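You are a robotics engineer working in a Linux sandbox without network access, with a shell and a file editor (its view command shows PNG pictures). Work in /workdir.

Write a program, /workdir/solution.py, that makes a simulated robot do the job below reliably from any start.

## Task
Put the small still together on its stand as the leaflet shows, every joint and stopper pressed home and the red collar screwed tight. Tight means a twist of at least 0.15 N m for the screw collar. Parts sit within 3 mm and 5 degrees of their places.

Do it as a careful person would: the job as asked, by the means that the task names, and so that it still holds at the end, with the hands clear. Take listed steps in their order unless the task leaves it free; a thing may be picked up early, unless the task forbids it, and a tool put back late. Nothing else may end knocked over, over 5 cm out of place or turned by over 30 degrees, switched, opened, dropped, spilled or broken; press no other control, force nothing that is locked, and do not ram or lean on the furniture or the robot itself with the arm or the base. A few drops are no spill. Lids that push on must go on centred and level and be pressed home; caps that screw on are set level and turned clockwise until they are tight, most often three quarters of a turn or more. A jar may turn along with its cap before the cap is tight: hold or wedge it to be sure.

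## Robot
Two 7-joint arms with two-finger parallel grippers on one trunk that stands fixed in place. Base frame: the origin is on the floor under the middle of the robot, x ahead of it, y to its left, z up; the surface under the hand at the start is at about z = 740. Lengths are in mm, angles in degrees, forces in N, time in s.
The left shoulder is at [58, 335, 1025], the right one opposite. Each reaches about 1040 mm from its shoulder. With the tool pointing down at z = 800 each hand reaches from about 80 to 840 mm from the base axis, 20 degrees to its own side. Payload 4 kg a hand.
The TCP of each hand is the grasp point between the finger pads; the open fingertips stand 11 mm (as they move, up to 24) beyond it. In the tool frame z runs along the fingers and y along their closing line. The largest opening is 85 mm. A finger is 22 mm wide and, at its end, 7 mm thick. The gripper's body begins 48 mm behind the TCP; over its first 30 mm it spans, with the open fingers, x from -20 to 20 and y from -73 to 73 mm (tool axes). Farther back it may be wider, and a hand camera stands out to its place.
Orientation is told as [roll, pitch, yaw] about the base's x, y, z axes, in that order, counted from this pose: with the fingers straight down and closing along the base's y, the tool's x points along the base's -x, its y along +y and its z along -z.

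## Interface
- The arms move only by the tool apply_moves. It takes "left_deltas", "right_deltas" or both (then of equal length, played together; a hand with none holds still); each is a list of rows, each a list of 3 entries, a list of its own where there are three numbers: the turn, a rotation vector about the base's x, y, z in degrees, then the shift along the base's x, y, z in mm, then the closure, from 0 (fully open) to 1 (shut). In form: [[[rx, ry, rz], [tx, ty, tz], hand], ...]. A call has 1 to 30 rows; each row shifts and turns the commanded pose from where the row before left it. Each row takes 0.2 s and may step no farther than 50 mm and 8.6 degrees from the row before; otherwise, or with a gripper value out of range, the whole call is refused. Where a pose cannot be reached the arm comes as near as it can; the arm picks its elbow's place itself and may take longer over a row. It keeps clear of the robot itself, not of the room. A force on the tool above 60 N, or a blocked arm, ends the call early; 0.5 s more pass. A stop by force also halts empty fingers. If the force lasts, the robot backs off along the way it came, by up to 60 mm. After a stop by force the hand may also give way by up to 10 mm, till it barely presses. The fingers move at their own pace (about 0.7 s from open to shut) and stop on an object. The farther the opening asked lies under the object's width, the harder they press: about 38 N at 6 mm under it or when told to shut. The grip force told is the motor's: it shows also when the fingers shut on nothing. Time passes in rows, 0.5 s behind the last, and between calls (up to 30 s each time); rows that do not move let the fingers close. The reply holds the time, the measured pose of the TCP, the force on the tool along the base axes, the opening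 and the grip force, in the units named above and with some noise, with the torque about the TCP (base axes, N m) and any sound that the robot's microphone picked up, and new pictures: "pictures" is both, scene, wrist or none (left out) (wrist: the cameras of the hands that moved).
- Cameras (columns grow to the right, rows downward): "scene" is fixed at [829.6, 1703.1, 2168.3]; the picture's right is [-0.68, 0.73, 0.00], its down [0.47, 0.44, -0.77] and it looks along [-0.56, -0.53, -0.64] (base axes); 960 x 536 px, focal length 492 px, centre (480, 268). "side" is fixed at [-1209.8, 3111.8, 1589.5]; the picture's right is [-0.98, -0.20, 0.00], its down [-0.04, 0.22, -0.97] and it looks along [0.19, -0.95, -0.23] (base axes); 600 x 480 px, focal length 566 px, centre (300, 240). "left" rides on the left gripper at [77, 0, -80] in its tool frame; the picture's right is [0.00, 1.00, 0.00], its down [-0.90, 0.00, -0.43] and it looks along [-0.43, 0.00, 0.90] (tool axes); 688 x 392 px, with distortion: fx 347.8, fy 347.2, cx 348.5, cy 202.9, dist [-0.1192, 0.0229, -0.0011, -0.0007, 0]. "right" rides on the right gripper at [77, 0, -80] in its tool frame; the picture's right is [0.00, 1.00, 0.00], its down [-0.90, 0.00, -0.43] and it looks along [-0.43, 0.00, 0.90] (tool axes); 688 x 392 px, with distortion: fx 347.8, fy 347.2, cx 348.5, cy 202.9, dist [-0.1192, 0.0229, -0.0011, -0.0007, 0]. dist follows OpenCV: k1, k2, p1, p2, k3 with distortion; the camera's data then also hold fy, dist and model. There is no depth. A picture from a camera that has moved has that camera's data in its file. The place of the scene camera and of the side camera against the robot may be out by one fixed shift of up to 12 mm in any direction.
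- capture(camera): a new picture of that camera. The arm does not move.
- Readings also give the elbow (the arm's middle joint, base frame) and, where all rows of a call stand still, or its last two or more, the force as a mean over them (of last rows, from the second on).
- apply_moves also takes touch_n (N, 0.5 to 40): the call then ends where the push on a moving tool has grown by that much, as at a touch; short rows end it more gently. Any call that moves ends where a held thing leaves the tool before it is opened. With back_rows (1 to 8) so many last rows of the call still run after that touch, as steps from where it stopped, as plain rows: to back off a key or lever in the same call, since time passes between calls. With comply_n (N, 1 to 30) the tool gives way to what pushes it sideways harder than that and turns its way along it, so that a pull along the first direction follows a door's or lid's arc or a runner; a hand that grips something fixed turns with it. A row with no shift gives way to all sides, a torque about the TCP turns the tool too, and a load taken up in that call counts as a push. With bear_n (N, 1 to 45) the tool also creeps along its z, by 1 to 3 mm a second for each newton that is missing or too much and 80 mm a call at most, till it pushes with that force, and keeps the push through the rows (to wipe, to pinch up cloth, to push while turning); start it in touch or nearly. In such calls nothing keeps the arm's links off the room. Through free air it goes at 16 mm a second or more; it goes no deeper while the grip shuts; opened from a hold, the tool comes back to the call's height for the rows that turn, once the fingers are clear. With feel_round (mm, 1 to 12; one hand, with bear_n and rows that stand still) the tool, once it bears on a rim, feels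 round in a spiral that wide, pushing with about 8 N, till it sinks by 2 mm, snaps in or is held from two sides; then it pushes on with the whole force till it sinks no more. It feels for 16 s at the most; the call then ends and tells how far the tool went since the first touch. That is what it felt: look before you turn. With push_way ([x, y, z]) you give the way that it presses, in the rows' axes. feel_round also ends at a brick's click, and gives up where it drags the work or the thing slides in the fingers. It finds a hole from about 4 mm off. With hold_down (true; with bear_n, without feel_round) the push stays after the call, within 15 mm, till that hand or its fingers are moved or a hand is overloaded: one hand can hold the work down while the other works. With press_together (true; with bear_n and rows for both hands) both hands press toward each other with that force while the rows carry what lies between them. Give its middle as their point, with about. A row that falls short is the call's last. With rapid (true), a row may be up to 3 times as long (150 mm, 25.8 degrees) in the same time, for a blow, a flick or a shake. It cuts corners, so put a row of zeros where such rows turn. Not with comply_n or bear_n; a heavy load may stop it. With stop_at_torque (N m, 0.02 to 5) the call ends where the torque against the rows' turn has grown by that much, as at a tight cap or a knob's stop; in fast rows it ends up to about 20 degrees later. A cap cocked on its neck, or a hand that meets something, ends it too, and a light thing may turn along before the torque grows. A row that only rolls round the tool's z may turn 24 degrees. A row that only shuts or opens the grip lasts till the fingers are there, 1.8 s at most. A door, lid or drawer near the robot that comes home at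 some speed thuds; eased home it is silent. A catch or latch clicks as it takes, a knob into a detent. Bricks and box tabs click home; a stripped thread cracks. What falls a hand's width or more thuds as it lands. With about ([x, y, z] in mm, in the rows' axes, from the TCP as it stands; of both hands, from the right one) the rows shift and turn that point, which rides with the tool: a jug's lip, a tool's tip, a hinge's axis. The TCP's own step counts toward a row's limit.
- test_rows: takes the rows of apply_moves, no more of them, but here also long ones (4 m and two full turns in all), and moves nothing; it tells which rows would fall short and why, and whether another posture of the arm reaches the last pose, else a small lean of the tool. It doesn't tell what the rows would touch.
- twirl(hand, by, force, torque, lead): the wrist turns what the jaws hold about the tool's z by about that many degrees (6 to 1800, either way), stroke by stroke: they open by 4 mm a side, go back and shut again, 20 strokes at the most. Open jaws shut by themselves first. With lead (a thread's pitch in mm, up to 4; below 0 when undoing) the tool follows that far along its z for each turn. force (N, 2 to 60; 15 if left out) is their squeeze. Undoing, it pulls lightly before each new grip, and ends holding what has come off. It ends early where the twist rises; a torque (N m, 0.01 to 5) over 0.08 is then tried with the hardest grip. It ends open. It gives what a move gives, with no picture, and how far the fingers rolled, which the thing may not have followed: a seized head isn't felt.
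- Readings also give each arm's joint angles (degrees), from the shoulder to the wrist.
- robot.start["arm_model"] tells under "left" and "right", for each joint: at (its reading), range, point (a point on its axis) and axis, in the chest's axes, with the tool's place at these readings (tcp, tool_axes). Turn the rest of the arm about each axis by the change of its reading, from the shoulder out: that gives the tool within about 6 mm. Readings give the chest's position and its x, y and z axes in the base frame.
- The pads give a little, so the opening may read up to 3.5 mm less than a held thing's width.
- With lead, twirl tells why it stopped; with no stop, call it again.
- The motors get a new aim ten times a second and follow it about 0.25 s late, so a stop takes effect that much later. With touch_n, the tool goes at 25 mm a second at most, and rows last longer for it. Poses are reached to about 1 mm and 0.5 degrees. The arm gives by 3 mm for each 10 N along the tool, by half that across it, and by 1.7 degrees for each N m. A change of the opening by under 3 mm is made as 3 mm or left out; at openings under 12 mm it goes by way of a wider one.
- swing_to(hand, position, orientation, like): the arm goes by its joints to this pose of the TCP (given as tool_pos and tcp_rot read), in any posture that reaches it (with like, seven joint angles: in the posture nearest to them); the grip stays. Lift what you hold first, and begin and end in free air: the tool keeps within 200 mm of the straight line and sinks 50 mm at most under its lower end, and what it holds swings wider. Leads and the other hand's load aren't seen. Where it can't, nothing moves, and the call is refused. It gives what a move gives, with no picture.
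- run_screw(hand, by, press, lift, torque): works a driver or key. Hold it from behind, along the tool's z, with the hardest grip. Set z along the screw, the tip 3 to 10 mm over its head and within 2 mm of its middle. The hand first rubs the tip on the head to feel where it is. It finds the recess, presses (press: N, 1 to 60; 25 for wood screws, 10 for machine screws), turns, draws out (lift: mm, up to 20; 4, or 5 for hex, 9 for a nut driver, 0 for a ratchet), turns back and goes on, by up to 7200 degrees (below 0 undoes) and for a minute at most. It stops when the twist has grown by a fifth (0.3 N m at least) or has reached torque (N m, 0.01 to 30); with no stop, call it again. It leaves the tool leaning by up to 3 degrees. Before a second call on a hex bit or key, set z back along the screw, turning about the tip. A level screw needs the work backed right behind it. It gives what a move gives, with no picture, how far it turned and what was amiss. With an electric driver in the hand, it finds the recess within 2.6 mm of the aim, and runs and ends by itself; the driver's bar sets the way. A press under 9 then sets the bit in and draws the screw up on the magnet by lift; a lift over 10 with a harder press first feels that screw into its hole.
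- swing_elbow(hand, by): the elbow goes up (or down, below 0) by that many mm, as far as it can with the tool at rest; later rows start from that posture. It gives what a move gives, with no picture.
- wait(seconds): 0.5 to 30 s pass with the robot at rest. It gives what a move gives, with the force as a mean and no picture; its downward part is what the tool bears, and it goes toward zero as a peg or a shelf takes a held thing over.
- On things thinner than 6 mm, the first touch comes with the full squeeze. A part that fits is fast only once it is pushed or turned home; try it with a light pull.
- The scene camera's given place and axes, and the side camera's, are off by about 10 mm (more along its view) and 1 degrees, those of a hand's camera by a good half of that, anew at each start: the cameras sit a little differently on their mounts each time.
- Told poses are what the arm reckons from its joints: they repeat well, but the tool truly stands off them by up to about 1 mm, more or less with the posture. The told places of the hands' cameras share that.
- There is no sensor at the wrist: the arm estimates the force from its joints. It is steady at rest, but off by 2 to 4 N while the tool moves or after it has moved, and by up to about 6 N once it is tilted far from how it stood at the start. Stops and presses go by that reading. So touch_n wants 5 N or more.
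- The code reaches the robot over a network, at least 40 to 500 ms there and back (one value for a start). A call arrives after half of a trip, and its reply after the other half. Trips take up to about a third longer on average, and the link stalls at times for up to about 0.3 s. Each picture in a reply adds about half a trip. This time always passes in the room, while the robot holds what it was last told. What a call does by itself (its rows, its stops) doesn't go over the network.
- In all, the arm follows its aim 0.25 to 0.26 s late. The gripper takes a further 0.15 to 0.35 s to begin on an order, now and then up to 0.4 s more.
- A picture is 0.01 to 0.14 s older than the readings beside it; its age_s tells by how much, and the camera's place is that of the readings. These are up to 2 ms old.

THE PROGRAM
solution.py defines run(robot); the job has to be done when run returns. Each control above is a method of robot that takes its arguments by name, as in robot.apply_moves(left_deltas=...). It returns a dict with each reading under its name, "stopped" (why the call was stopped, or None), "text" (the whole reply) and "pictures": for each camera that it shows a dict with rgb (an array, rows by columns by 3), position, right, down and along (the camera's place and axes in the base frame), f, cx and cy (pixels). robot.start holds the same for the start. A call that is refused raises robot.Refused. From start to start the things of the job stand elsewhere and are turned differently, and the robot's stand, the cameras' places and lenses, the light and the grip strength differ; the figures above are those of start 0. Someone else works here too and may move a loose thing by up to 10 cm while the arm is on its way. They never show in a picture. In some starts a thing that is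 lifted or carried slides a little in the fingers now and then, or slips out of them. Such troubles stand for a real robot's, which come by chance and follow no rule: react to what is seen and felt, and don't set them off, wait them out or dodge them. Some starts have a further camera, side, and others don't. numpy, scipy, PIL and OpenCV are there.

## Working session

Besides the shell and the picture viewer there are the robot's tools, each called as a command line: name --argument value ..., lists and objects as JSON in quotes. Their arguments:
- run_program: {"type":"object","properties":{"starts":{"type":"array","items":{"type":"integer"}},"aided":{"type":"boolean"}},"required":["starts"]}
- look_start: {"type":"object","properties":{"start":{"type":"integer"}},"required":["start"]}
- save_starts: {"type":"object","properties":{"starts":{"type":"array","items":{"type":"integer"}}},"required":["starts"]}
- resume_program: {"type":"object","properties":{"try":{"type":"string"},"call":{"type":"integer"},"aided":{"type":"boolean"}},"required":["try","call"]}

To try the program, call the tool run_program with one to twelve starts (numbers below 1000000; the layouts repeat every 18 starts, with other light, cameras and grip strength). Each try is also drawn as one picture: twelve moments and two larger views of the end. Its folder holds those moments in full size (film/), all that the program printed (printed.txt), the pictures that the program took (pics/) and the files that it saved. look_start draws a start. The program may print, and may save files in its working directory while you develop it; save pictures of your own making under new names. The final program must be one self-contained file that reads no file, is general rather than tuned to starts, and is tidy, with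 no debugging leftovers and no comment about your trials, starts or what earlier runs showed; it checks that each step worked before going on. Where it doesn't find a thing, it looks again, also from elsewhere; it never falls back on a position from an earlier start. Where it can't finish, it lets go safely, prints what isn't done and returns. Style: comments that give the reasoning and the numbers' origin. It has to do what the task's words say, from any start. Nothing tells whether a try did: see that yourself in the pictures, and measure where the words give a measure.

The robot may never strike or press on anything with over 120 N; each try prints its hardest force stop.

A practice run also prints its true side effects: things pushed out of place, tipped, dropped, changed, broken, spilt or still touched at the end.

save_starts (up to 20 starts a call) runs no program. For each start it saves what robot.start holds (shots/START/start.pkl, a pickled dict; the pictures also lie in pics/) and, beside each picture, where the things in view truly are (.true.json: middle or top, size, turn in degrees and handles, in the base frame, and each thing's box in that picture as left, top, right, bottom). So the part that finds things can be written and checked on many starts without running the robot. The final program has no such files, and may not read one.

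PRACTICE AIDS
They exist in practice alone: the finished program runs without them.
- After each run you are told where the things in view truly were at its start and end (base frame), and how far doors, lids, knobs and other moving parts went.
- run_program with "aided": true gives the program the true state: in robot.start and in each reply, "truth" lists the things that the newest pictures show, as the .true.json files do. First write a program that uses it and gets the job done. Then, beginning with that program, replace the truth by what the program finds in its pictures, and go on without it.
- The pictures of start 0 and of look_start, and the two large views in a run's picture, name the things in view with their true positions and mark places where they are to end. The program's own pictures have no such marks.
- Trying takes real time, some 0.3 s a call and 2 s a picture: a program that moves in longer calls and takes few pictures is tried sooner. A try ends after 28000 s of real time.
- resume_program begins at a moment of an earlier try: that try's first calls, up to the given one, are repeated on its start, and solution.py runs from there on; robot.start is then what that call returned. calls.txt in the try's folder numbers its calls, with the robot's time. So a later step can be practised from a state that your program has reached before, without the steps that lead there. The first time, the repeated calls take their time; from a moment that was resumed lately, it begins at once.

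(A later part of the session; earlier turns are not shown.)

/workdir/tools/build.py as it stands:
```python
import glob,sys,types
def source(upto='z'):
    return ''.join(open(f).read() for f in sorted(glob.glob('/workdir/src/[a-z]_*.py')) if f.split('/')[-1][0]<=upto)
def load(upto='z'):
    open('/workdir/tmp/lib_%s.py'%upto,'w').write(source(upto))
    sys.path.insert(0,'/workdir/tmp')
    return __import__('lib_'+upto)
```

```bash
cd /workdir && wc -l src/* && cat src/i_job.py
```

```text
    86 src/a_head.py
    91 src/b_kin.py
   181 src/c_shapes.py
   162 src/d_things.py
   352 src/e_vision.py
   270 src/f_motion.py
   201 src/g_plan.py
   237 src/h_bench.py
   390 src/i_job.py
  1970 total


# ---------------------------------------------------------------- handling a part

STANDING = ("heating block", "cork mat", "flask", "cooling block", "receiver", "sleeve", "bridge", "stopper", "plug", "bush", "collar")
TOUCH = 6.0  # N; the force is reckoned from the joints, so a lighter touch can't be told


def upright(T):
    """The pose with the same origin and heading whose z is straight up."""
    return pose(frame(Z, T[:3, 0]), T[:3, 3])


class Handler(Bench):
    """Takes parts up, carries them and puts them down on the table."""

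    def __init__(self, robot):
        super().__init__(robot)
        self.shunned = []  # tool poses from which a try has failed
        self.inspected = None  # the part that a close look has just found

    def planner(self, name, things=None, arms=None):
        return Planner(name, arms or self.arms, self.room, things or self.things(name), self.shunned)

    def free_spots(self, name):
        """Two places on either side where a part and a hand have most room, within easy reach."""
        grid = np.array([(x, y, self.table + 10) for x in range(340, 661, 20) for y in range(-480, 481, 20)])
        stand = self.places["stand"][:3, 3]
        room = np.minimum(self.things(name).distance(grid), np.minimum(grid[:, 0] - stand[0] + 320, grid[:, 1] - stand[1] + 560))
        worth, spots = np.minimum(room, 150) - np.hypot(grid[:, 0] - 460, np.abs(grid[:, 1]) - 260) / 8, []
        for side in (1, -1, 1, -1):
            spots.append(grid[np.argmax(np.where(side * grid[:, 1] > 0, worth, -np.inf))] * (1, 1, 0))
            worth[np.linalg.norm(grid[:, :2] - spots[-1][:2], axis=1) < 120] = -1e3
        return np.array(spots)

    def table_places(self, name, T):
        """Sets of poses in which a part that is now at T can be left on the table, each with their costs."""
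        rests, sets = usual_rests(name, self.table), []
        lying = sorted((rest for rest in rests[1:] if rest[2, 2] < 0.5), key=lambda rest: -rest[2, :3] @ T[2, :3])
        standing = [rests[name == "bridge"]] if name in STANDING else []
        for rest, cost in zip(standing + lying[:1], [0.5 * bool(lying)] * len(standing) + [0.0]):
            turned = spin(np.arange(0, 360, 30.0)) @ shifted(rest, -carry(rest, [PARTS[name].middle])[0] * (1, 1, 0))
            places = shifted(turned[:, None], self.free_spots(name)).reshape(-1, 4, 4)
            room = room_for(part_balls(name), places, self.things(name))
            if (room > 15).any():
                sets.append((places[room > 15], cost + (40 - room[room > 15]) / 25))
        return sets

    def pick(self, name, move):
        """Takes the part, after making sure that it is still there, and lifts it."""
        arm, grasp, views = move.arm, move.grasp, []
        self.shunned.append(self.places[name] @ grasp.T)
        arm.set_gap(grasp.opening)
        self.go(arm, pick_way(self.places[name] @ grasp.T))
        start = arm.T
        try:
            for back in (14, 0):
                views.append(self.view(arm))
                T, score = self.measure(name, self.places[name], views, doubt(1, 4, 3, 1))
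                say("  seen", score, carry(T, [PARTS[name].middle]) - carry(self.places[name], [PARTS[name].middle]), off(name, T))
                # Glass seen along its axis shows little; then the close look's place is kept.
                if score > 0.35:
                    self.places[name] = at_rest(name, T, self.table)
                elif score < 0.08 or back and self.inspected != name:
                    raise Trouble(f"the {name} isn't where it was")
                # A tilted arm may feel a touch where there is none, so only the third one counts.
                T = self.places[name] @ grasp.T @ pose(p=-back * Z)
                if all(arm.move(T, step=5 if back else 2, touch_n=10) for _ in range(3)):
                    raise Trouble(f"the hand met something on its way to the {name}")
            arm.set_gap(max(0, grasp.width - SQUEEZE[name]))
            say("  grip", arm.gap, grasp.width, arm.force)
            if not -min(6, SQUEEZE[name] - 0.7) < arm.gap - grasp.width < 3:
                raise Trouble(f"the fingers didn't get hold of the {name}")
        except Trouble:
            arm.set_gap(grasp.opening)
            arm.move(start, step=8)
            self.inspect(name)
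            self.inspected = name
            raise
        # The fingers push the part to the middle between them.
        grip = inverse(arm.T) @ self.places.pop(name)
        arm.holds, arm.grip, arm.width, self.inspected = name, shifted(grip, -(grip @ grasp.T)[1, 3] * Y), arm.gap, None
        self.shunned.pop()
        arm.move(shifted(arm.T, BACK * Z), step=8)

    def in_hand(self, arm, views):
        """Measures how the part sits in the fingers, which it may have slid through."""
        name, grasp, T = arm.holds, inverse(arm.grip), arm.T @ arm.grip
        axes, roll = block_diag(arm.T[:3, :3], arm.T[:3, :3]), np.append(T[:3, 2], NONE) * np.radians(4) * (name in BRANCHED)

        def sure(*spread):
            spread = axes @ np.diag(np.append(np.radians(spread[:3]), spread[3:]) ** 2) @ axes.T
            return np.linalg.inv(spread + np.outer(roll, roll))
        found, score = self.measure(name, T, views, sure(0.25, 0.4, 0.25, 2, 2, 2))
        # Between flat pads a part can turn about their closing line and slide along them, and little else.
        slides = [NONE, 7 * X, -7 * X, 7 * Z, -7 * Z] if score < 0.45 else [NONE]
        tries = np.array([grasp @ pose(turn(angle * Y), slide) @ arm.grip for angle in (0, 6, -6, 14, -14) for slide in slides])
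        slid, slid_score = self.measure(name, T, views, sure(1, 5, 1, 4, 2, 4), tries)
        say("  held", score, twist(found, T, NONE) * np.repeat([57.3, 1], 3), slid_score, twist(slid, T, NONE) * np.repeat([57.3, 1], 3), off(name, found))
        if slid_score > score + 0.06:
            found, score = slid, slid_score
        if score > 0.2:
            arm.grip = inverse(arm.T) @ found
        return score > 0.2

    def bring(self, arm, goals, rise, first=None):
        """Carries the held part to rise above first, or else above the best of the goals that the hand
        can get to as it now holds it. Gives the pose taken."""
        held = Grasps(inverse(arm.grip)[None], np.array([arm.gap]), np.array([arm.gap + 6]), np.zeros(1))
        costs = self.planner(arm.holds, arms=[arm]).costs(held, goals)[0, 0]
        others = [goals[k] for k in np.argsort(costs)[:6] if np.isfinite(costs[k])]
        for goal in others if first is None else [first, *others]:
            with contextlib.suppress(NoWay):
                self.go(arm, place_way(goal @ held.T[0], rise))
                return goal
        raise NoWay(f"the {arm.holds} can't be brought to its place")

    def lower(self, arm, T, lowest=-3.0, step=1.0):
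        """Goes down till it touches or is lowest above T; gives how far above T it then is."""
        arm.feel((T[2, 3] + lowest - arm.T[2, 3]) * Z, step, TOUCH)
        say("  low", arm.T[2, 3] - T[2, 3], arm.force)
        return arm.T[2, 3] - T[2, 3]

    def let_go(self, arm, opening):
        self.places[arm.holds], arm.holds = arm.T @ arm.grip, None
        arm.set_gap(opening)
        arm.back_off(self.world(arm))

    def put_down(self, arm, move=None):
        """Leaves the held part on the table, at the move's goal if there is one."""
        name, sets = arm.holds, self.table_places(arm.holds, arm.T @ arm.grip)
        goal = self.bring(arm, np.concatenate([np.zeros((0, 4, 4)), *(places for places, _ in sets)]), HOVER + 10, move and move.goal)
        self.in_hand(arm, [self.view(arm), *self.look(arm.other, carry(arm.T @ arm.grip, PARTS[name].marks), 1, name)])
        T = goal @ inverse(arm.grip)
        arm.settle(shifted(T, 8 * Z))
        self.lower(arm, T, step=0.7)
        self.let_go(arm, move.grasp.opening if move else arm.gap + 10)
        self.places[name] = goal

    def way_aside(self, name, things=None):
        """The cheapest Move that takes a part to a free place on the table, or None."""
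        planner, best = self.planner(name, things), None
        for places, cost in self.table_places(name, self.places[name]):
            best = planner.move(self.places[name], places, HOVER, cost, best.cost if best else 16.0) or best
        return best

    def set_aside(self, names):
        """Moves the first of these parts that can be moved, and tells whether there was one."""
        for name in names:
            if move := self.way_aside(name):
                say("aside", name, move.arm.side, move.cost, move.goal[:3, 3])
                self.pick(name, move)
                self.put_down(move.arm, move)
                return True
        return False

    def near(self, name, poses, within):
        """The other loose parts that come so near to this one at any of the poses, the nearest first."""
        room = {other: room_for(part_balls(name), poses, PARTS[other].solids.at(self.places[other]), 200).min()
                for other in self.loose() if other != name}
        return sorted((other for other in room if room[other] < within), key=room.get)


# ---------------------------------------------------------------- building the still

IN_STILL = doubt(0.2, 1, 2, 1.5)  # a part that stands in the still, as the other hand's camera sees it
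TIGHT = 0.22  # N m; half as much again as the task asks


class Job(Handler):
    def __init__(self, robot):
        super().__init__(robot)
        self.unfound = set()

    def seat(self, step, places=None):
        """The part's pose in the finished still."""
        return pose(turn((step.yaw or 0) * Z), carry((places or self.places)[step.base], [step.seat])[0])

    def goals(self, step):
        """The poses in which the fingers may let go of the part."""
        return shifted(self.seat(step), step.short * Z) @ spin(np.arange(0, 360 if step.yaw is None else 1, 15.0))

    def cornered(self):
        """The loose parts near the stand that a hand could hardly get at once the still has grown."""
        places, names = dict(self.places), []
        for step in STEPS:
            if step.name in self.loose():
                things = Solids.union(SHAPES[name].solids.at(T) for name, T in places.items() if name != step.name)
                off_stand = carry(inverse(places["stand"]) @ places[step.name], PARTS[step.name].marks)
                if self.fitted != STEPS and np.abs(off_stand[:, 1]).min() < 240 and off_stand[:, 0].max() > -150:
                    later, now = self.way_aside(step.name, things), self.way_aside(step.name)
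                    say("  cornered?", step.name, now and now.cost, later and later.cost)
                    if now and (not later or later.cost > max(6, now.cost + 2.5)):
                        names.append(step.name)
                places[step.name] = self.seat(step, places)
            elif step.name not in places:
                places[step.name] = self.seat(step, places)
        return names

    def plan(self, step):
        """The next Move for this step, or None, and whether it brings the part to its seat. Where no one
        grasp serves at both ends, the part stops over on the table or, turned another way, in its socket."""
        name, last_rise = step.name, step.depth - step.short + HOVER
        planner, T, goals = self.planner(name), self.places[name], self.goals(step)
        best = direct = planner.move(T, goals, last_rise)
        if not direct or direct.cost > 6:
            stopovers = [(places, cost + 2.5, HOVER) for places, cost in self.table_places(name, T)]
            if name in ("adaptor", "condenser") and T[2, 3] < goals[0, 2, 3] - 10:
                places, balls = goals[0] @ spin(np.arange(15, 360, 15.0)), part_balls(name)
                stopovers.insert(0, (places[room_for(balls[balls[:, 0] > 20], places, self.things(name)) > 5], 1.5, last_rise))
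            for places, cost, rise in stopovers:
                best = planner.by_way_of(T, places, rise, cost, goals, last_rise, best.cost if best else 25.0) or best
        return best, best is direct

    def mouth_shift(self, step, mouth, views):
        """How far the mouth that belongs at that point stands off it in the views. All joined pieces right
        under it count, since the mouth itself may be clear glass."""
        shape, T, hidden = SHAPES[step.base], self.places[step.base], [step.base]
        if step.base not in PLAY:
            T, hidden = pose(p=mouth), [name for name in self.fitted if name not in PLAY]
            rods = [replace(r, **dict(zip("ab", carry(self.places[name], [r.a, r.b]) - mouth))) for name in hidden for r in PARTS[name].rods]
            shape = Shape([r for r in rods if np.abs([r.a[:2], r.b[:2]]).max() < 3 and r.b[2] > -80])
        found, score = best_fit(shape, T, views, doubt(0.02, 0.2, 2, 1) if step.base == "stand" else IN_STILL, self.screens(*hidden))
        say("  mouth", score, carry(found @ inverse(T), [mouth])[0] - mouth, angle_between(found[:3, 2], Z))
        return carry(found @ inverse(T), [mouth])[0] - mouth if score > 0.2 else None

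    def line_up(self, arm, step, goal):
        """Has the other hand's camera look at the held part and the mouth under it from two sides, so that
        its own errors are the same for both. Gives the tool's pose with the part on its seat."""
        seat, views = shifted(goal, -step.short * Z), []
        mouths = carry(seat, [NONE, (SPAN, 0, 6)] if step.name == "bridge" else [NONE]) + step.depth * Z
        for lowest in (25, 15):
            points = [*carry(arm.T @ arm.grip, PARTS[step.name].marks), *(mouths - 15 * Z)]
            views += self.look(arm.other, points, 2, step.name, step.base, lowest=lowest)
            shifts = [self.mouth_shift(step, mouth, views) for mouth in mouths]
            if self.in_hand(arm, views) and all(shift is not None for shift in shifts):
                break
        else:
            raise Trouble(f"the {step.name} and its seat can't be made out")
        R = (goal if step.name in BRANCHED else upright(arm.T @ arm.grip))[:3, :3]
        # The bridge is turned till it runs from one mouth to the other.
        R = turn(np.degrees(np.cross(R[:, 0], shifts[-1] - shifts[0])[2] / SPAN) * Z) @ R
        middle = mouths.mean(0) - step.depth * Z
        return pose(R, middle + np.mean(shifts, 0) - R @ carry(inverse(seat), [middle])[0]) @ inverse(arm.grip)

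    def insert(self, arm, step, move, stay):
        """Lowers the held part till it is stay above its seat. Where it lands on the rim instead, it
        tries the spots round about and then looks again. Gives the tool's pose with the part on its seat."""
        goals = self.goals(step) if stay == step.short else move.goal[None]
        goal = self.bring(arm, goals, step.depth - step.short + HOVER, move.goal)
        for _ in range(2):
            seated = self.line_up(arm, step, goal)
            arm.settle(shifted(seated, max(step.depth + 4, min(step.depth + HOVER, arm.T[2, 3] - seated[2, 3])) * Z))
            for aside in (NONE, *(1.2 * level(np.arange(0, 360, 90.0)))):
                arm.settle(shifted(seated, aside + (step.depth + 3) * Z))
                left = self.lower(arm, seated, stay or -3, 1 if step.depth < 40 else 2)
                if left < min(step.depth - 3, stay + 9):
                    return seated
                arm.rows([(NONE, (step.depth + 3 - left) / 8 * Z)] * 8)
            arm.move(shifted(seated, (step.depth + HOVER) * Z), step=5)
        self.shunned.append(seated)
        raise Trouble(f"the {step.name} doesn't go onto its seat")

    def over(self, point, gap, opening, tilts):
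        """Brings a hand over that point of the still. Gives its arm, and the tool's pose with the middle
        between the fingertips at the point."""
        R = (turn(np.outer(np.arange(0, 360, 15.0), Z))[:, None] @ turn(np.outer(tilts, Y)) @ TOOL_DOWN).reshape(-1, 3, 3)
        T = pose(R, point - fingertip(gap) * R[:, :, 2])
        ways = shifted(T[:, None], np.outer((22, 12, 0), Z))
        cost = (20 - room_for(hand_balls(opening), ways[:, :2], self.things(), 20).min(1)) / 8 + 20 * tilt_cost(T[:, 2, 2])
        found = [arm.reach(ways, Solids.union([self.room, self.things()])) for arm in self.arms]
        costs = np.array([cost + strain + np.abs(q - arm.q).max(1) / 100 for arm, (q, strain) in zip(self.arms, found)])
        a, k = np.unravel_index(np.argmin(costs), costs.shape)
        say("  over", self.arms[a].side, costs[a, k], angle_between(T[k, :3, 2], -Z))
        self.arms[a].set_gap(opening)
        self.go(self.arms[a], ways[k])
        return self.arms[a], T[k]

    def press_on(self, step, x=0.0):
        """Presses with the fingertips on the top of the part's leg at x, which also feels how high it stands."""
        top = max((r for r in PARTS[step.name].rods if r.a[0] == r.b[0] == x), key=lambda r: r.b[2])
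        gap = max(0, 2 * top.rb - 13)  # the 7 mm thick fingers cover the rim on either side
        arm, T = self.over(carry(self.places[step.name], [top.b])[0], gap, gap, (0, 8, -8, 16, -16))
        T = shifted(T, min(top.rb, 11) * abs(T[2, 0]) * Z)
        arm.settle(shifted(T, 10 * Z))
        met = arm.press(step.press + 5, self.lower(arm, T) + 3)
        left = arm.T[2, 3] - T[2, 3]
        say("  pressed on", met, left)
        arm.back_off(self.world(arm))
        return met and left < 2.5

    def tighten(self):
        """Screws the collar down; tells whether it took the torque."""
        arm, T = self.over(carry(self.places["collar"], [(0, 0, 9)])[0], 26, 38, (0,))
        arm.settle(T)
        for _ in range(3):
            reply = arm.call("twirl", hand=arm.side, by=540, force=25, torque=TIGHT, lead=2)
            say("  twirl", arm.T[:3, 3] - T[:3, 3], [l for l in reply["text"].split("\n") if not l.startswith(("left", "right", "chest", "clock"))], list(reply)[-8:])
            if reply["stopped"]:
                break
        arm.set_gap(40)
        arm.back_off(self.world(arm))
        return True

    def shows(self, name, views):
        """Whether the views show the part on its seat."""
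        T, score = self.measure(name, self.places[name], views, doubt(0.5, 3, 1.5, 1.5))
        say("  after", score, T[:3, 3] - self.places[name][:3, 3], angle_between(T[:3, 2], Z), off(name, T))
        return score > 0.25 and np.linalg.norm(twist(T, self.places[name], PARTS[name].middle)[3:]) < 4.5

    def fit_part(self, step, move):
        """Puts the held part on its seat and sends it home."""
        arm, name = move.arm, step.name
        seated, home = self.insert(arm, step, move, step.short), not step.press
        if step.press and name != "bush":
            home = arm.press(step.press, arm.T[2, 3] - seated[2, 3] + 2.5) and abs(arm.T[2, 3] - seated[2, 3]) < 2.5
            say("  pressed", home, arm.T[2, 3] - seated[2, 3])
        self.let_go(arm, move.grasp.opening)
        self.places[name] = pose((upright(self.places[name]) if step.yaw is None else self.seat(step))[:3, :3], self.seat(step)[:3, 3])
        self.fitted.append(name)
        if not (self.shows(name, [self.view(arm)]) or self.shows(name, self.look(arm.other, carry(self.places[name], PARTS[name].marks), 2, name))):
            say("  NOT SEEN")
        if name == "bridge":
            home = all([self.press_on(step, SPAN), self.press_on(step)])
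        elif name == "collar":
            home = self.tighten()
        elif not home and name != "thermometer":
            home = self.press_on(step)
        say("  home", home)

    def advance(self, step):
        """Does the next thing that this step needs."""
        name = step.name
        for arm in self.arms:
            if arm.holds:
                self.put_down(arm)
        if name in self.missing() or self.missing() - self.unfound:
            self.take_stock(self.survey())
            self.unfound = self.missing()
            if name in self.unfound:
                raise Trouble(f"the {name} wasn't found")
        lifted = shifted(self.places[name], np.outer(np.arange(6, BACK, 4), Z))
        falling = shifted(self.seat(step), np.outer(np.arange(0, step.depth + HOVER, 5), Z))
        if self.set_aside(self.near(name, falling, 6) + self.near(name, lifted, -1)):
            return
        move, final = self.plan(step)
        if not move:
            if not self.set_aside(self.near(name, np.array([self.places[name], self.seat(step)]), 90)):
                raise Trouble(f"no way was found to take the {name}")
            return
        say(name, move.arm.side, final, move.cost, move.goal[:3, 3], "tilts", angle_between((self.places[name] @ move.grasp.T)[:3, 2], -Z), angle_between((move.goal @ move.grasp.T)[:3, 2], -Z))
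        self.pick(name, move)
        if final:
            self.fit_part(step, move)
        elif move.goal[2, 3] < self.table + 40:
            self.put_down(move.arm, move)
        else:
            # It is let go just short of where the joint would begin to hold.
            self.insert(move.arm, step, move, 2.5)
            self.let_go(move.arm, move.grasp.opening)
            self.places[name] = shifted(move.goal, 1.4 * Z)

    def do(self, step):
        for _ in range(8):
            try:
                self.advance(step)
            except Trouble as trouble:
                say("!!", trouble)
            if step.name in self.fitted:
                return
        raise Trouble(f"the {step.name} couldn't be fitted")

    def prepare(self):
        self.get_to_know()
        for name in self.cornered():
            try:
                self.set_aside([name])
            except Trouble as trouble:
                say("!!", trouble)
                break


def run(robot):
    job = Job(robot)
    job.prepare()
    for step in STEPS:
        if step.name not in job.fitted:
            job.do(step)
    for arm in job.arms:
        job.park(arm)
```

```bash
cd /workdir && cat src/d_things.py && cat tmp/dbg.py && cat tools/mk.py
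```

```text
# ---------------------------------------------------------------- the things of the job
# Sizes are measured on the parts. A part's frame has its origin at the middle of its lower end and
# its z upward as it sits in the still; x points to its side branch, where it has one.

def cone(z=0.0, x=0.0):
    return rod(z, z + 21, 9.3, "white", x, foot=8.0)


def socket(top, x=0.0, length=22.0, r=12.3):
    return rod(top - length, top, r, "white", x, bore=r - 2.4)


TABLE = 740.0  # told by the task; the stand's height puts it right
SPAN = 120.0  # between the two pegs, and so between the bridge's legs
PARTS = {
    "heating block": Shape([rod(0, 40, 28.3, rim="white", bore=22)]),
    "cork mat": Shape([rod(0, 8, 28.8, "brown", bore=8.5)]),
    "flask": Shape([rod(0, 52, 20), rod(52, 61, 16), socket(82)]),
    "cooling block": Shape([rod(0, 38, 25.8, "blue", rim="white", bore=17.5)]),
    "column": Shape([cone(), rod(21, 28, 16.5), rod(28, 130, 11.5), socket(151)]),
    "receiver": Shape([rod(0, 44, 16), socket(68)]),
    "gauze": Shape([rod(0, 88, 6.8, "copper")]),
    "adaptor": Shape([cone(), rod(21, 40, 12), socket(61), tube((10, 0, 28), (44, 0, 28), 5),
                      rod(22, 39, 10, x=45), socket(56, x=45, length=17, r=10.2)]),
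    "sleeve": Shape([rod(0, 65, 21.9, "yellow", rim="white", bore=14.7)]),
    "condenser": Shape([cone(), rod(21, 88, 16), socket(109), *(tube((16, 0, z), (29.7, 0, z), 3.6, "green") for z in (32.4, 75))],
                       probes=[((0, 0, z), "blue") for z in range(35, 80, 6)]),
    "drying tube": Shape([rod(0, 16, 7.2, "white", foot=6.3), rod(16, 55, 11), rod(20, 50, 9.2, "brown"), rod(55, 69, 9)]),
    "bridge": Shape([cone(), rod(21, 40, 12), socket(60, length=20), tube((10, 0, 29), (110, 0, 49), 6),
                     cone(6, SPAN), rod(27, 67, 12, x=SPAN), rod(67, 80, 9, x=SPAN)]),
    "plug": Shape([rod(0.5, 10, 4.8, "green"), rod(10, 21.8, 8.8, "green")]),
    "bush": Shape([rod(0, 14, 6.3, "white", bore=3.3)]),
    "stopper": Shape([rod(0, 17, 6.9, "purple", foot=5.9), rod(17, 30.8, 11.5, "purple")]),
    "collar": Shape([rod(0, 21, 13, "red", rim="white", bore=4.2)]),
    "thermometer": Shape([rod(0, 46, 3), rod(46, 56, 7, "black"), rod(56, 103, 2.7, "white")]),
}
SQUAT = ("heating block", "cork mat", "cooling block")  # too wide to lie on their sides
BRANCHED = ("adaptor", "condenser", "bridge")  # all others are round about their z
# Tilt and roll of the rests that are not plain: on both ends, on a branch, on a thicker end.
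RESTS = {"adaptor": [(29, 0), (90, 90), (90, -90)], "bridge": [(3, 0), (90, 90), (90, -90)], "column": [(92, 0)],
         "condenser": [(90, roll) for roll in (66, -66, 85, -85)], "stopper": [(72, 0)]}
IN_RACK = {"gauze": 4.0, "thermometer": 4.0, "bush": 26.0, "collar": 26.0}  # their lower ends above the table

# The stand and the racks have their origin on the table under their middle and their length along y.
STAND_TOP, RACK_TOP = 20.5, 26.0
STAND = Shape(boxes=[Solids.box((-50, -125, 0), (50, 125, STAND_TOP)), Solids.box((-12, -146, 0), (12, 146, 9)),
                     *(Solids.cylinder((0, y, 0), (0, y, 37), 8) for y in (SPAN / 2, -SPAN / 2))])
STAND.circle(np.array([0, SPAN / 2, STAND_TOP]), Z, -36, "white", FACE)
STAND.slab(49.75, 124.5, STAND_TOP, "white", "white")
STAND.probes += [((25 * s, SPAN / 2, STAND_TOP), "not white") for s in (1, -1)]


def rack(half_x, half_y):
    shape = Shape(boxes=[Solids.box((-half_x, -half_y, 0), (half_x, half_y, RACK_TOP))])
    shape.slab(half_x + 0.1, half_y + 0.1, RACK_TOP, "white", "brown")
    shape.probes += [((0, s * (half_y + 15), RACK_TOP), "not brown") for s in (1, -1)]
    shape.probes += [((s * (half_x + 15), y, RACK_TOP), "not brown") for s in (1, -1) for y in (-80, 80)]
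    return shape


LONG_RACK, WIDE_RACK = rack(28, 140), rack(58, 125)

# The leaflet's origin is the middle of its lower edge; it leans away from the robot.
LEAN = turn([0, 28.8, 0])
LEAFLET = Shape(boxes=[Solids.box((0, -210, 0), (8, 210, 298)).at(pose(LEAN)), Solids.box((0, -210, -5), (195, 210, 2)),
                       Solids.box((60, -180, 0), (195, 180, 110))])
LEAFLET.line((0, -200, 0), (0, 200, 0), -LEAN[:, 0], -LEAN[:, 2], "white", 24)
for _y in (-210, 210):
    LEAFLET.line(LEAN @ (0, _y, 10), LEAN @ (0, _y, 150), -LEAN[:, 0], np.sign(_y) * Y, "white", 10)
LEAFLET.probes += [(LEAN @ (0, y, z), "white") for y in (-204, -100, 0, 100, 204) for z in (6, 60)]
LEAFLET.probes += [((-6, y, 0), "not white") for y in (-190, -100, 0, 100, 190)]
LEAFLET.probes += [((10, y, 20), "not white") for y in (-220, 220)]
FIXTURES = {"stand": STAND, "leaflet": LEAFLET, "wide rack": WIDE_RACK, "long rack": LONG_RACK}
SHAPES = {**FIXTURES, **PARTS}

# The pieces by which a part may be held, as numbers of its rods; and for a grasp of a short part from
# end to end, the heights of its ends and the radius of the smaller one.
HANDLES = {"heating block": [0], "cork mat": [0], "flask": [0, 2], "cooling block": [0], "column": [0, 2, 3],
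           "receiver": [0, 1], "gauze": [0], "adaptor": [0, 2, 5], "sleeve": [0], "condenser": [0, 1, 2],
           "drying tube": [1, 3], "bridge": [2, 3, 5], "plug": [1], "bush": [0], "stopper": [1], "collar": [0],
           "thermometer": [1, 2]}
ENDS = {"plug": (0.5, 21.8, 4.8), "stopper": (0, 30.8, 5.9), "bush": (0, 14, 6.3), "drying tube": (0, 69, 6.3),
        "adaptor": (0, 61, 8), "collar": (0, 21, 9), "cork mat": (0, 8, 28), "heating block": (0, 40, 28),
        "cooling block": (0, 38, 25)}


# How far under a part's width the fingers are sent: the foam and the rubber give 1 mm for 4 and for
# 9 N and have to stay round; all other parts get the full squeeze.
SQUEEZE = {**dict.fromkeys(PARTS, 15.0), "sleeve": 6.0, "bush": 3.5}
PLAY = ("stand", "heating block", "cork mat", "cooling block", "gauze", "sleeve")  # not centred by a joint


@dataclass
class Step:
    """The part goes straight down onto or into its base, till its origin is at seat in the base's frame."""
    name: str
    base: str
    seat: tuple
    depth: float  # how far the two overlap then
    press: float = 0.0  # the push that sends a joint or stopper home
    yaw: float = None  # the heading of a branched part's x
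    short: float = 0.0  # how far above its seat the fingers have to let go of it


# The leaflet's order. A ground joint snaps home at about 16 N.
STEPS = [
    Step("heating block", "stand", (0, SPAN / 2, STAND_TOP + 1.5), 15),
    Step("cork mat", "stand", (0, -SPAN / 2, STAND_TOP + 1.5), 15),
    Step("flask", "heating block", (0, 0, 14), 26),
    Step("cooling block", "stand", (0, -SPAN / 2, STAND_TOP + 9.5), 7),
    Step("column", "flask", (0, 0, 61), 21, press=25),
    Step("receiver", "cooling block", (0, 0, 14), 24),
    Step("gauze", "column", (0, 0, 28.5), 122.5, short=46),
    Step("adaptor", "receiver", (0, 0, 47), 21, press=25, yaw=-90),
    Step("sleeve", "column", (0, 0, 28), 123),
    Step("condenser", "adaptor", (0, 0, 40), 21, press=25, yaw=0),
    Step("drying tube", "adaptor", (45, 0, 40), 16, press=25),
    Step("bridge", "condenser", (0, 0, 88), 21, press=25, yaw=90),
    Step("plug", "drying tube", (0, 0, 59), 10, press=25),
    Step("bush", "bridge", (SPAN, 0, 72), 8, press=25, short=3),
    Step("stopper", "bridge", (0, 0, 43), 17, press=25),
    Step("collar", "bridge", (SPAN, 0, 70), 16),
    Step("thermometer", "collar", (0, 0, -25), 46, press=15),
]


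# ---------------------------------------------------------------- the hand

OPEN = 85.0
CAMERA = pose(frame([-0.4305, 0, 0.9026], Y), [77, 0, -80])  # the told place of a hand's camera


def fingertip(gap):
    """How far the fingertips stand beyond the TCP: a 57.5 mm link carries them from 11 to 24 mm."""
    return np.sqrt(57.5 ** 2 - (gap / 2 - 5.5) ** 2) - 33.0


def hand_solids(gap):
    tip, solids = fingertip(gap), []
    for s in (1, -1):
        y = s * gap / 2
        solids += [Solids.box((-11, y, tip - 38), (11, y + s * 7.5, tip)),
                   Solids.box((-8, y, tip - 50), (8, y + s * 14, tip - 5)),
                   Solids.box((-20, y, tip - 62), (20, y + s * 18, tip - 37)),
                   Solids.box((-14, y, tip - 85), (14, y + s * 32, tip - 42)),
                   Solids.box((-20, s * 8, -80), (20, y + s * 14, tip - 58))]
    return Solids.union([*solids, Solids.cylinder((0, 0, -330), (0, 0, -70), 46)])


def finger_shape(gap):
    """The dark outline of the pads and the light strips on their sides, as the hand's camera sees them."""
    tip, shape = fingertip(gap), Shape()
    for s in (1, -1):
        y = s * gap / 2
        shape.line((-7, y, tip), (7, y, tip), -s * Y, Z, "black", 5)
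        shape.line((-11, y, tip - 28), (-11, y, tip - 5), -s * Y, -X, "black", 7)
        shape.line((11, y + s * 1.5, tip - 34), (11, y + s * 1.5, tip - 5), X, -s * Y, "white", 7)
        shape.line((11, y + s * 6.6, tip - 34), (11, y + s * 6.6, tip - 12), X, s * Y, "white", 6)
        shape.line((11, y + s * 3, tip - 37.5), (11, y + s * 6, tip - 37.5), X, -Z, "white", 3)
    return shape

import pickle,time,re,base64,zlib
TRUE={"heating block":"heating block","cork mat":"cork mat","flask":"boiling flask","cooling block":"cooling block","column":"fractionating column","receiver":"graduated receiver","gauze":"copper gauze roll","adaptor":"vent adaptor","sleeve":"lagging sleeve","condenser":"coil condenser","drying tube":"drying tube","bridge":"still bridge","plug":"vent plug","bush":"sealing bush","stopper":"joint stopper","collar":"screw collar","thermometer":"stem thermometer"}
TRUTH={};CALLS=[0];JOB=[];START={};CLOCK=[0];FINE=True
np.set_printoptions(precision=1,suppress=True,linewidth=200)
def say(*a):
    t=' '.join('%.2f'%x if isinstance(x,(float,np.floating)) else re.sub(r'\s+',' ',str(x)).replace('[ ','[').replace('-0. ','0 ').replace('. ',' ').replace('.]',']') for x in a if x is not None)
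    with open('say.txt','a') as f: f.write('%d %s%s\n'%(CALLS[0],t,'' if t[0]==' ' else ' @%d'%CLOCK[0]))
def off(name,T):
    t=TRUTH.get(TRUE.get(name))
    if t: return 'err%s t%s'%(carry(T,[PARTS[name].middle])[0]-t['centre'],t.get('tilt'))
class Spy:
    def __init__(s,r): s.r=r;s.start={**START,**r.start};s.Refused=r.Refused
    def __getattr__(s,n):
        def f(**k):
            try: r=getattr(s.r,n)(**k)
            except s.r.Refused as e: say('  refused',n,str(e));raise
            CALLS[0]+=1;CLOCK[0]=r.get('clock',CLOCK[0])
            tr=r.get('truth') or []
            for t in (tr['things'] if isinstance(tr,dict) else tr): TRUTH[t['name']]=t
            odd=[l for l in r['text'].split('\n') if l and not re.match(r'(left|right)[_ ]|clock|chest|taken|stopped in row \d+ \(\w+ hand\): the force on the tool changed by as',l)]
            if odd and n!='capture' and n!='twirl': say('  note',' | '.join(odd)[:200])
            with open('text.txt','a') as f: f.write('#%d %s %s\n%s\n'%(CALLS[0],n,{a:b for a,b in k.items() if 'deltas' not in a and a not in('position','orientation','like')},r['text']))
            return r
        return f
_view=Arm.view
def view(self):
    v=_view(self)
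    if JOB:
        j=JOB[0];v.call=CALLS[0]
        pickle.dump(dict(side=self.side,lens=v.lens,told=v.told,gap=v.gap,grey=self.eye.grey,mount=self.eye.mount,shift=self.eye.shift,places=dict(j.places),fitted=list(j.fitted),truth=dict(TRUTH),jpg=cv2.imencode('.jpg',v.rgb,[1,96,cv2.IMWRITE_JPEG_SAMPLING_FACTOR,cv2.IMWRITE_JPEG_SAMPLING_FACTOR_444])[1],
            arms=[(a.T,a.q,a.gap,a.holds,a.grip) for a in j.arms]),open('v%04d.pkl'%CALLS[0],'wb'))
    return v
Arm.view=view
_press=Arm.press
def press(self,force,give,step=5.0):
    out,z0,rows=[],self.T[2,3],self.rows
    def logged(*a,**k):
        r=rows(*a,**k);out.append('%.1f:%.0f'%(self.T[2,3]-z0,self.force[2]));side.append(self.force[:2]);return r
    self.rows,side=logged,[]
    try: return _press(self,force,give,1.5 if FINE else step)
    finally: del self.rows;say('  press',' '.join(out),side[-2] if len(side)>1 else None)
Arm.press=press
def wrap_log(name):
    f=getattr(Job,name)
    def g(self,*a,**k):
        before=dict(self.places);r=f(self,*a,**k)
        ch=[n for n in PARTS if (n in before)!=(n in self.places) or n in before and np.abs(before[n]-self.places[n]).max()>0.01]
        def bad(n):
            t=TRUTH.get(TRUE[n]);return not t or np.linalg.norm(carry(self.places[n],[PARTS[n].middle])[0]-t['centre'])>3.5
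        if len(ch)>8: ch=[n for n in ch if n not in self.places or TRUTH and bad(n)]
        say(name,[x for x in a if isinstance(x,str)],'; '.join('%s %s'%(n,'%s t%d %s'%(carry(self.places[n],[PARTS[n].middle])[0].round(),angle_between(self.places[n][:3,2],Z),off(n,self.places[n]) or '') if n in self.places else 'gone') for n in ch),'missing',sorted(self.missing()));return r
    setattr(Job,name,g)
wrap_log('take_stock');wrap_log('inspect')
_advance=Job.advance
def advance(self,step):
    if not any(a.holds for a in self.arms):
        pickle.dump(dict(start={k:v for k,v in START.items() if k!='pictures' and k!='truth'},places=self.places,fitted=self.fitted,arms=[(a.eye.mount,a.eye.shift,a.eye.grey,a.lag,a.closure) for a in self.arms],calls=CALLS[0]),open('s%04d.pkl'%CALLS[0],'wb'))
    return _advance(self,step)
Job.advance=advance
_init=Job.__init__
def init(self,robot): _init(self,robot);JOB.append(self)
Job.__init__=init
_run=run
def run(robot):
    import traceback
    if 'RESUME' in globals():
        S=pickle.loads(zlib.decompress(base64.b64decode(RESUME)));START.update(S['start']);CALLS[0]=S['calls']
        K=Kinematics.__init__;Kinematics.__init__=lambda s,start,side:K(s,S['start'],side)
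        def prepare(self):
            self.places,self.fitted=S['places'],S['fitted'];self.room=room_round(self.places['stand'][:3,3]);self.unfound=self.missing()
            for a,x in zip(self.arms,S['arms']): a.eye.mount,a.eye.shift,a.eye.grey,a.lag,a.closure=x
            for a in self.arms: a.set_gap(OPEN*(1-a.closure))
        Job.prepare=prepare
    else: START.update(robot.start)
    try: _run(Spy(robot))
    except Exception: say(traceback.format_exc()[-700:]);print(traceback.format_exc()[-300:])
    print('cpu',round(time.process_time()),'calls',CALLS[0],'fitted',len(JOB[0].fitted))
"mk.py [extra files] [state.pkl]"
import sys,base64,zlib;sys.path.insert(0,'/workdir/tools')
import build
src=build.source('z')+''.join(open(f).read() if f.endswith('.py') else 'RESUME=%r\n'%base64.b64encode(zlib.compress(open(f,'rb').read())) for f in sys.argv[1:])
compile(src,'solution.py','exec');open('/workdir/solution.py','w').write(src)
```

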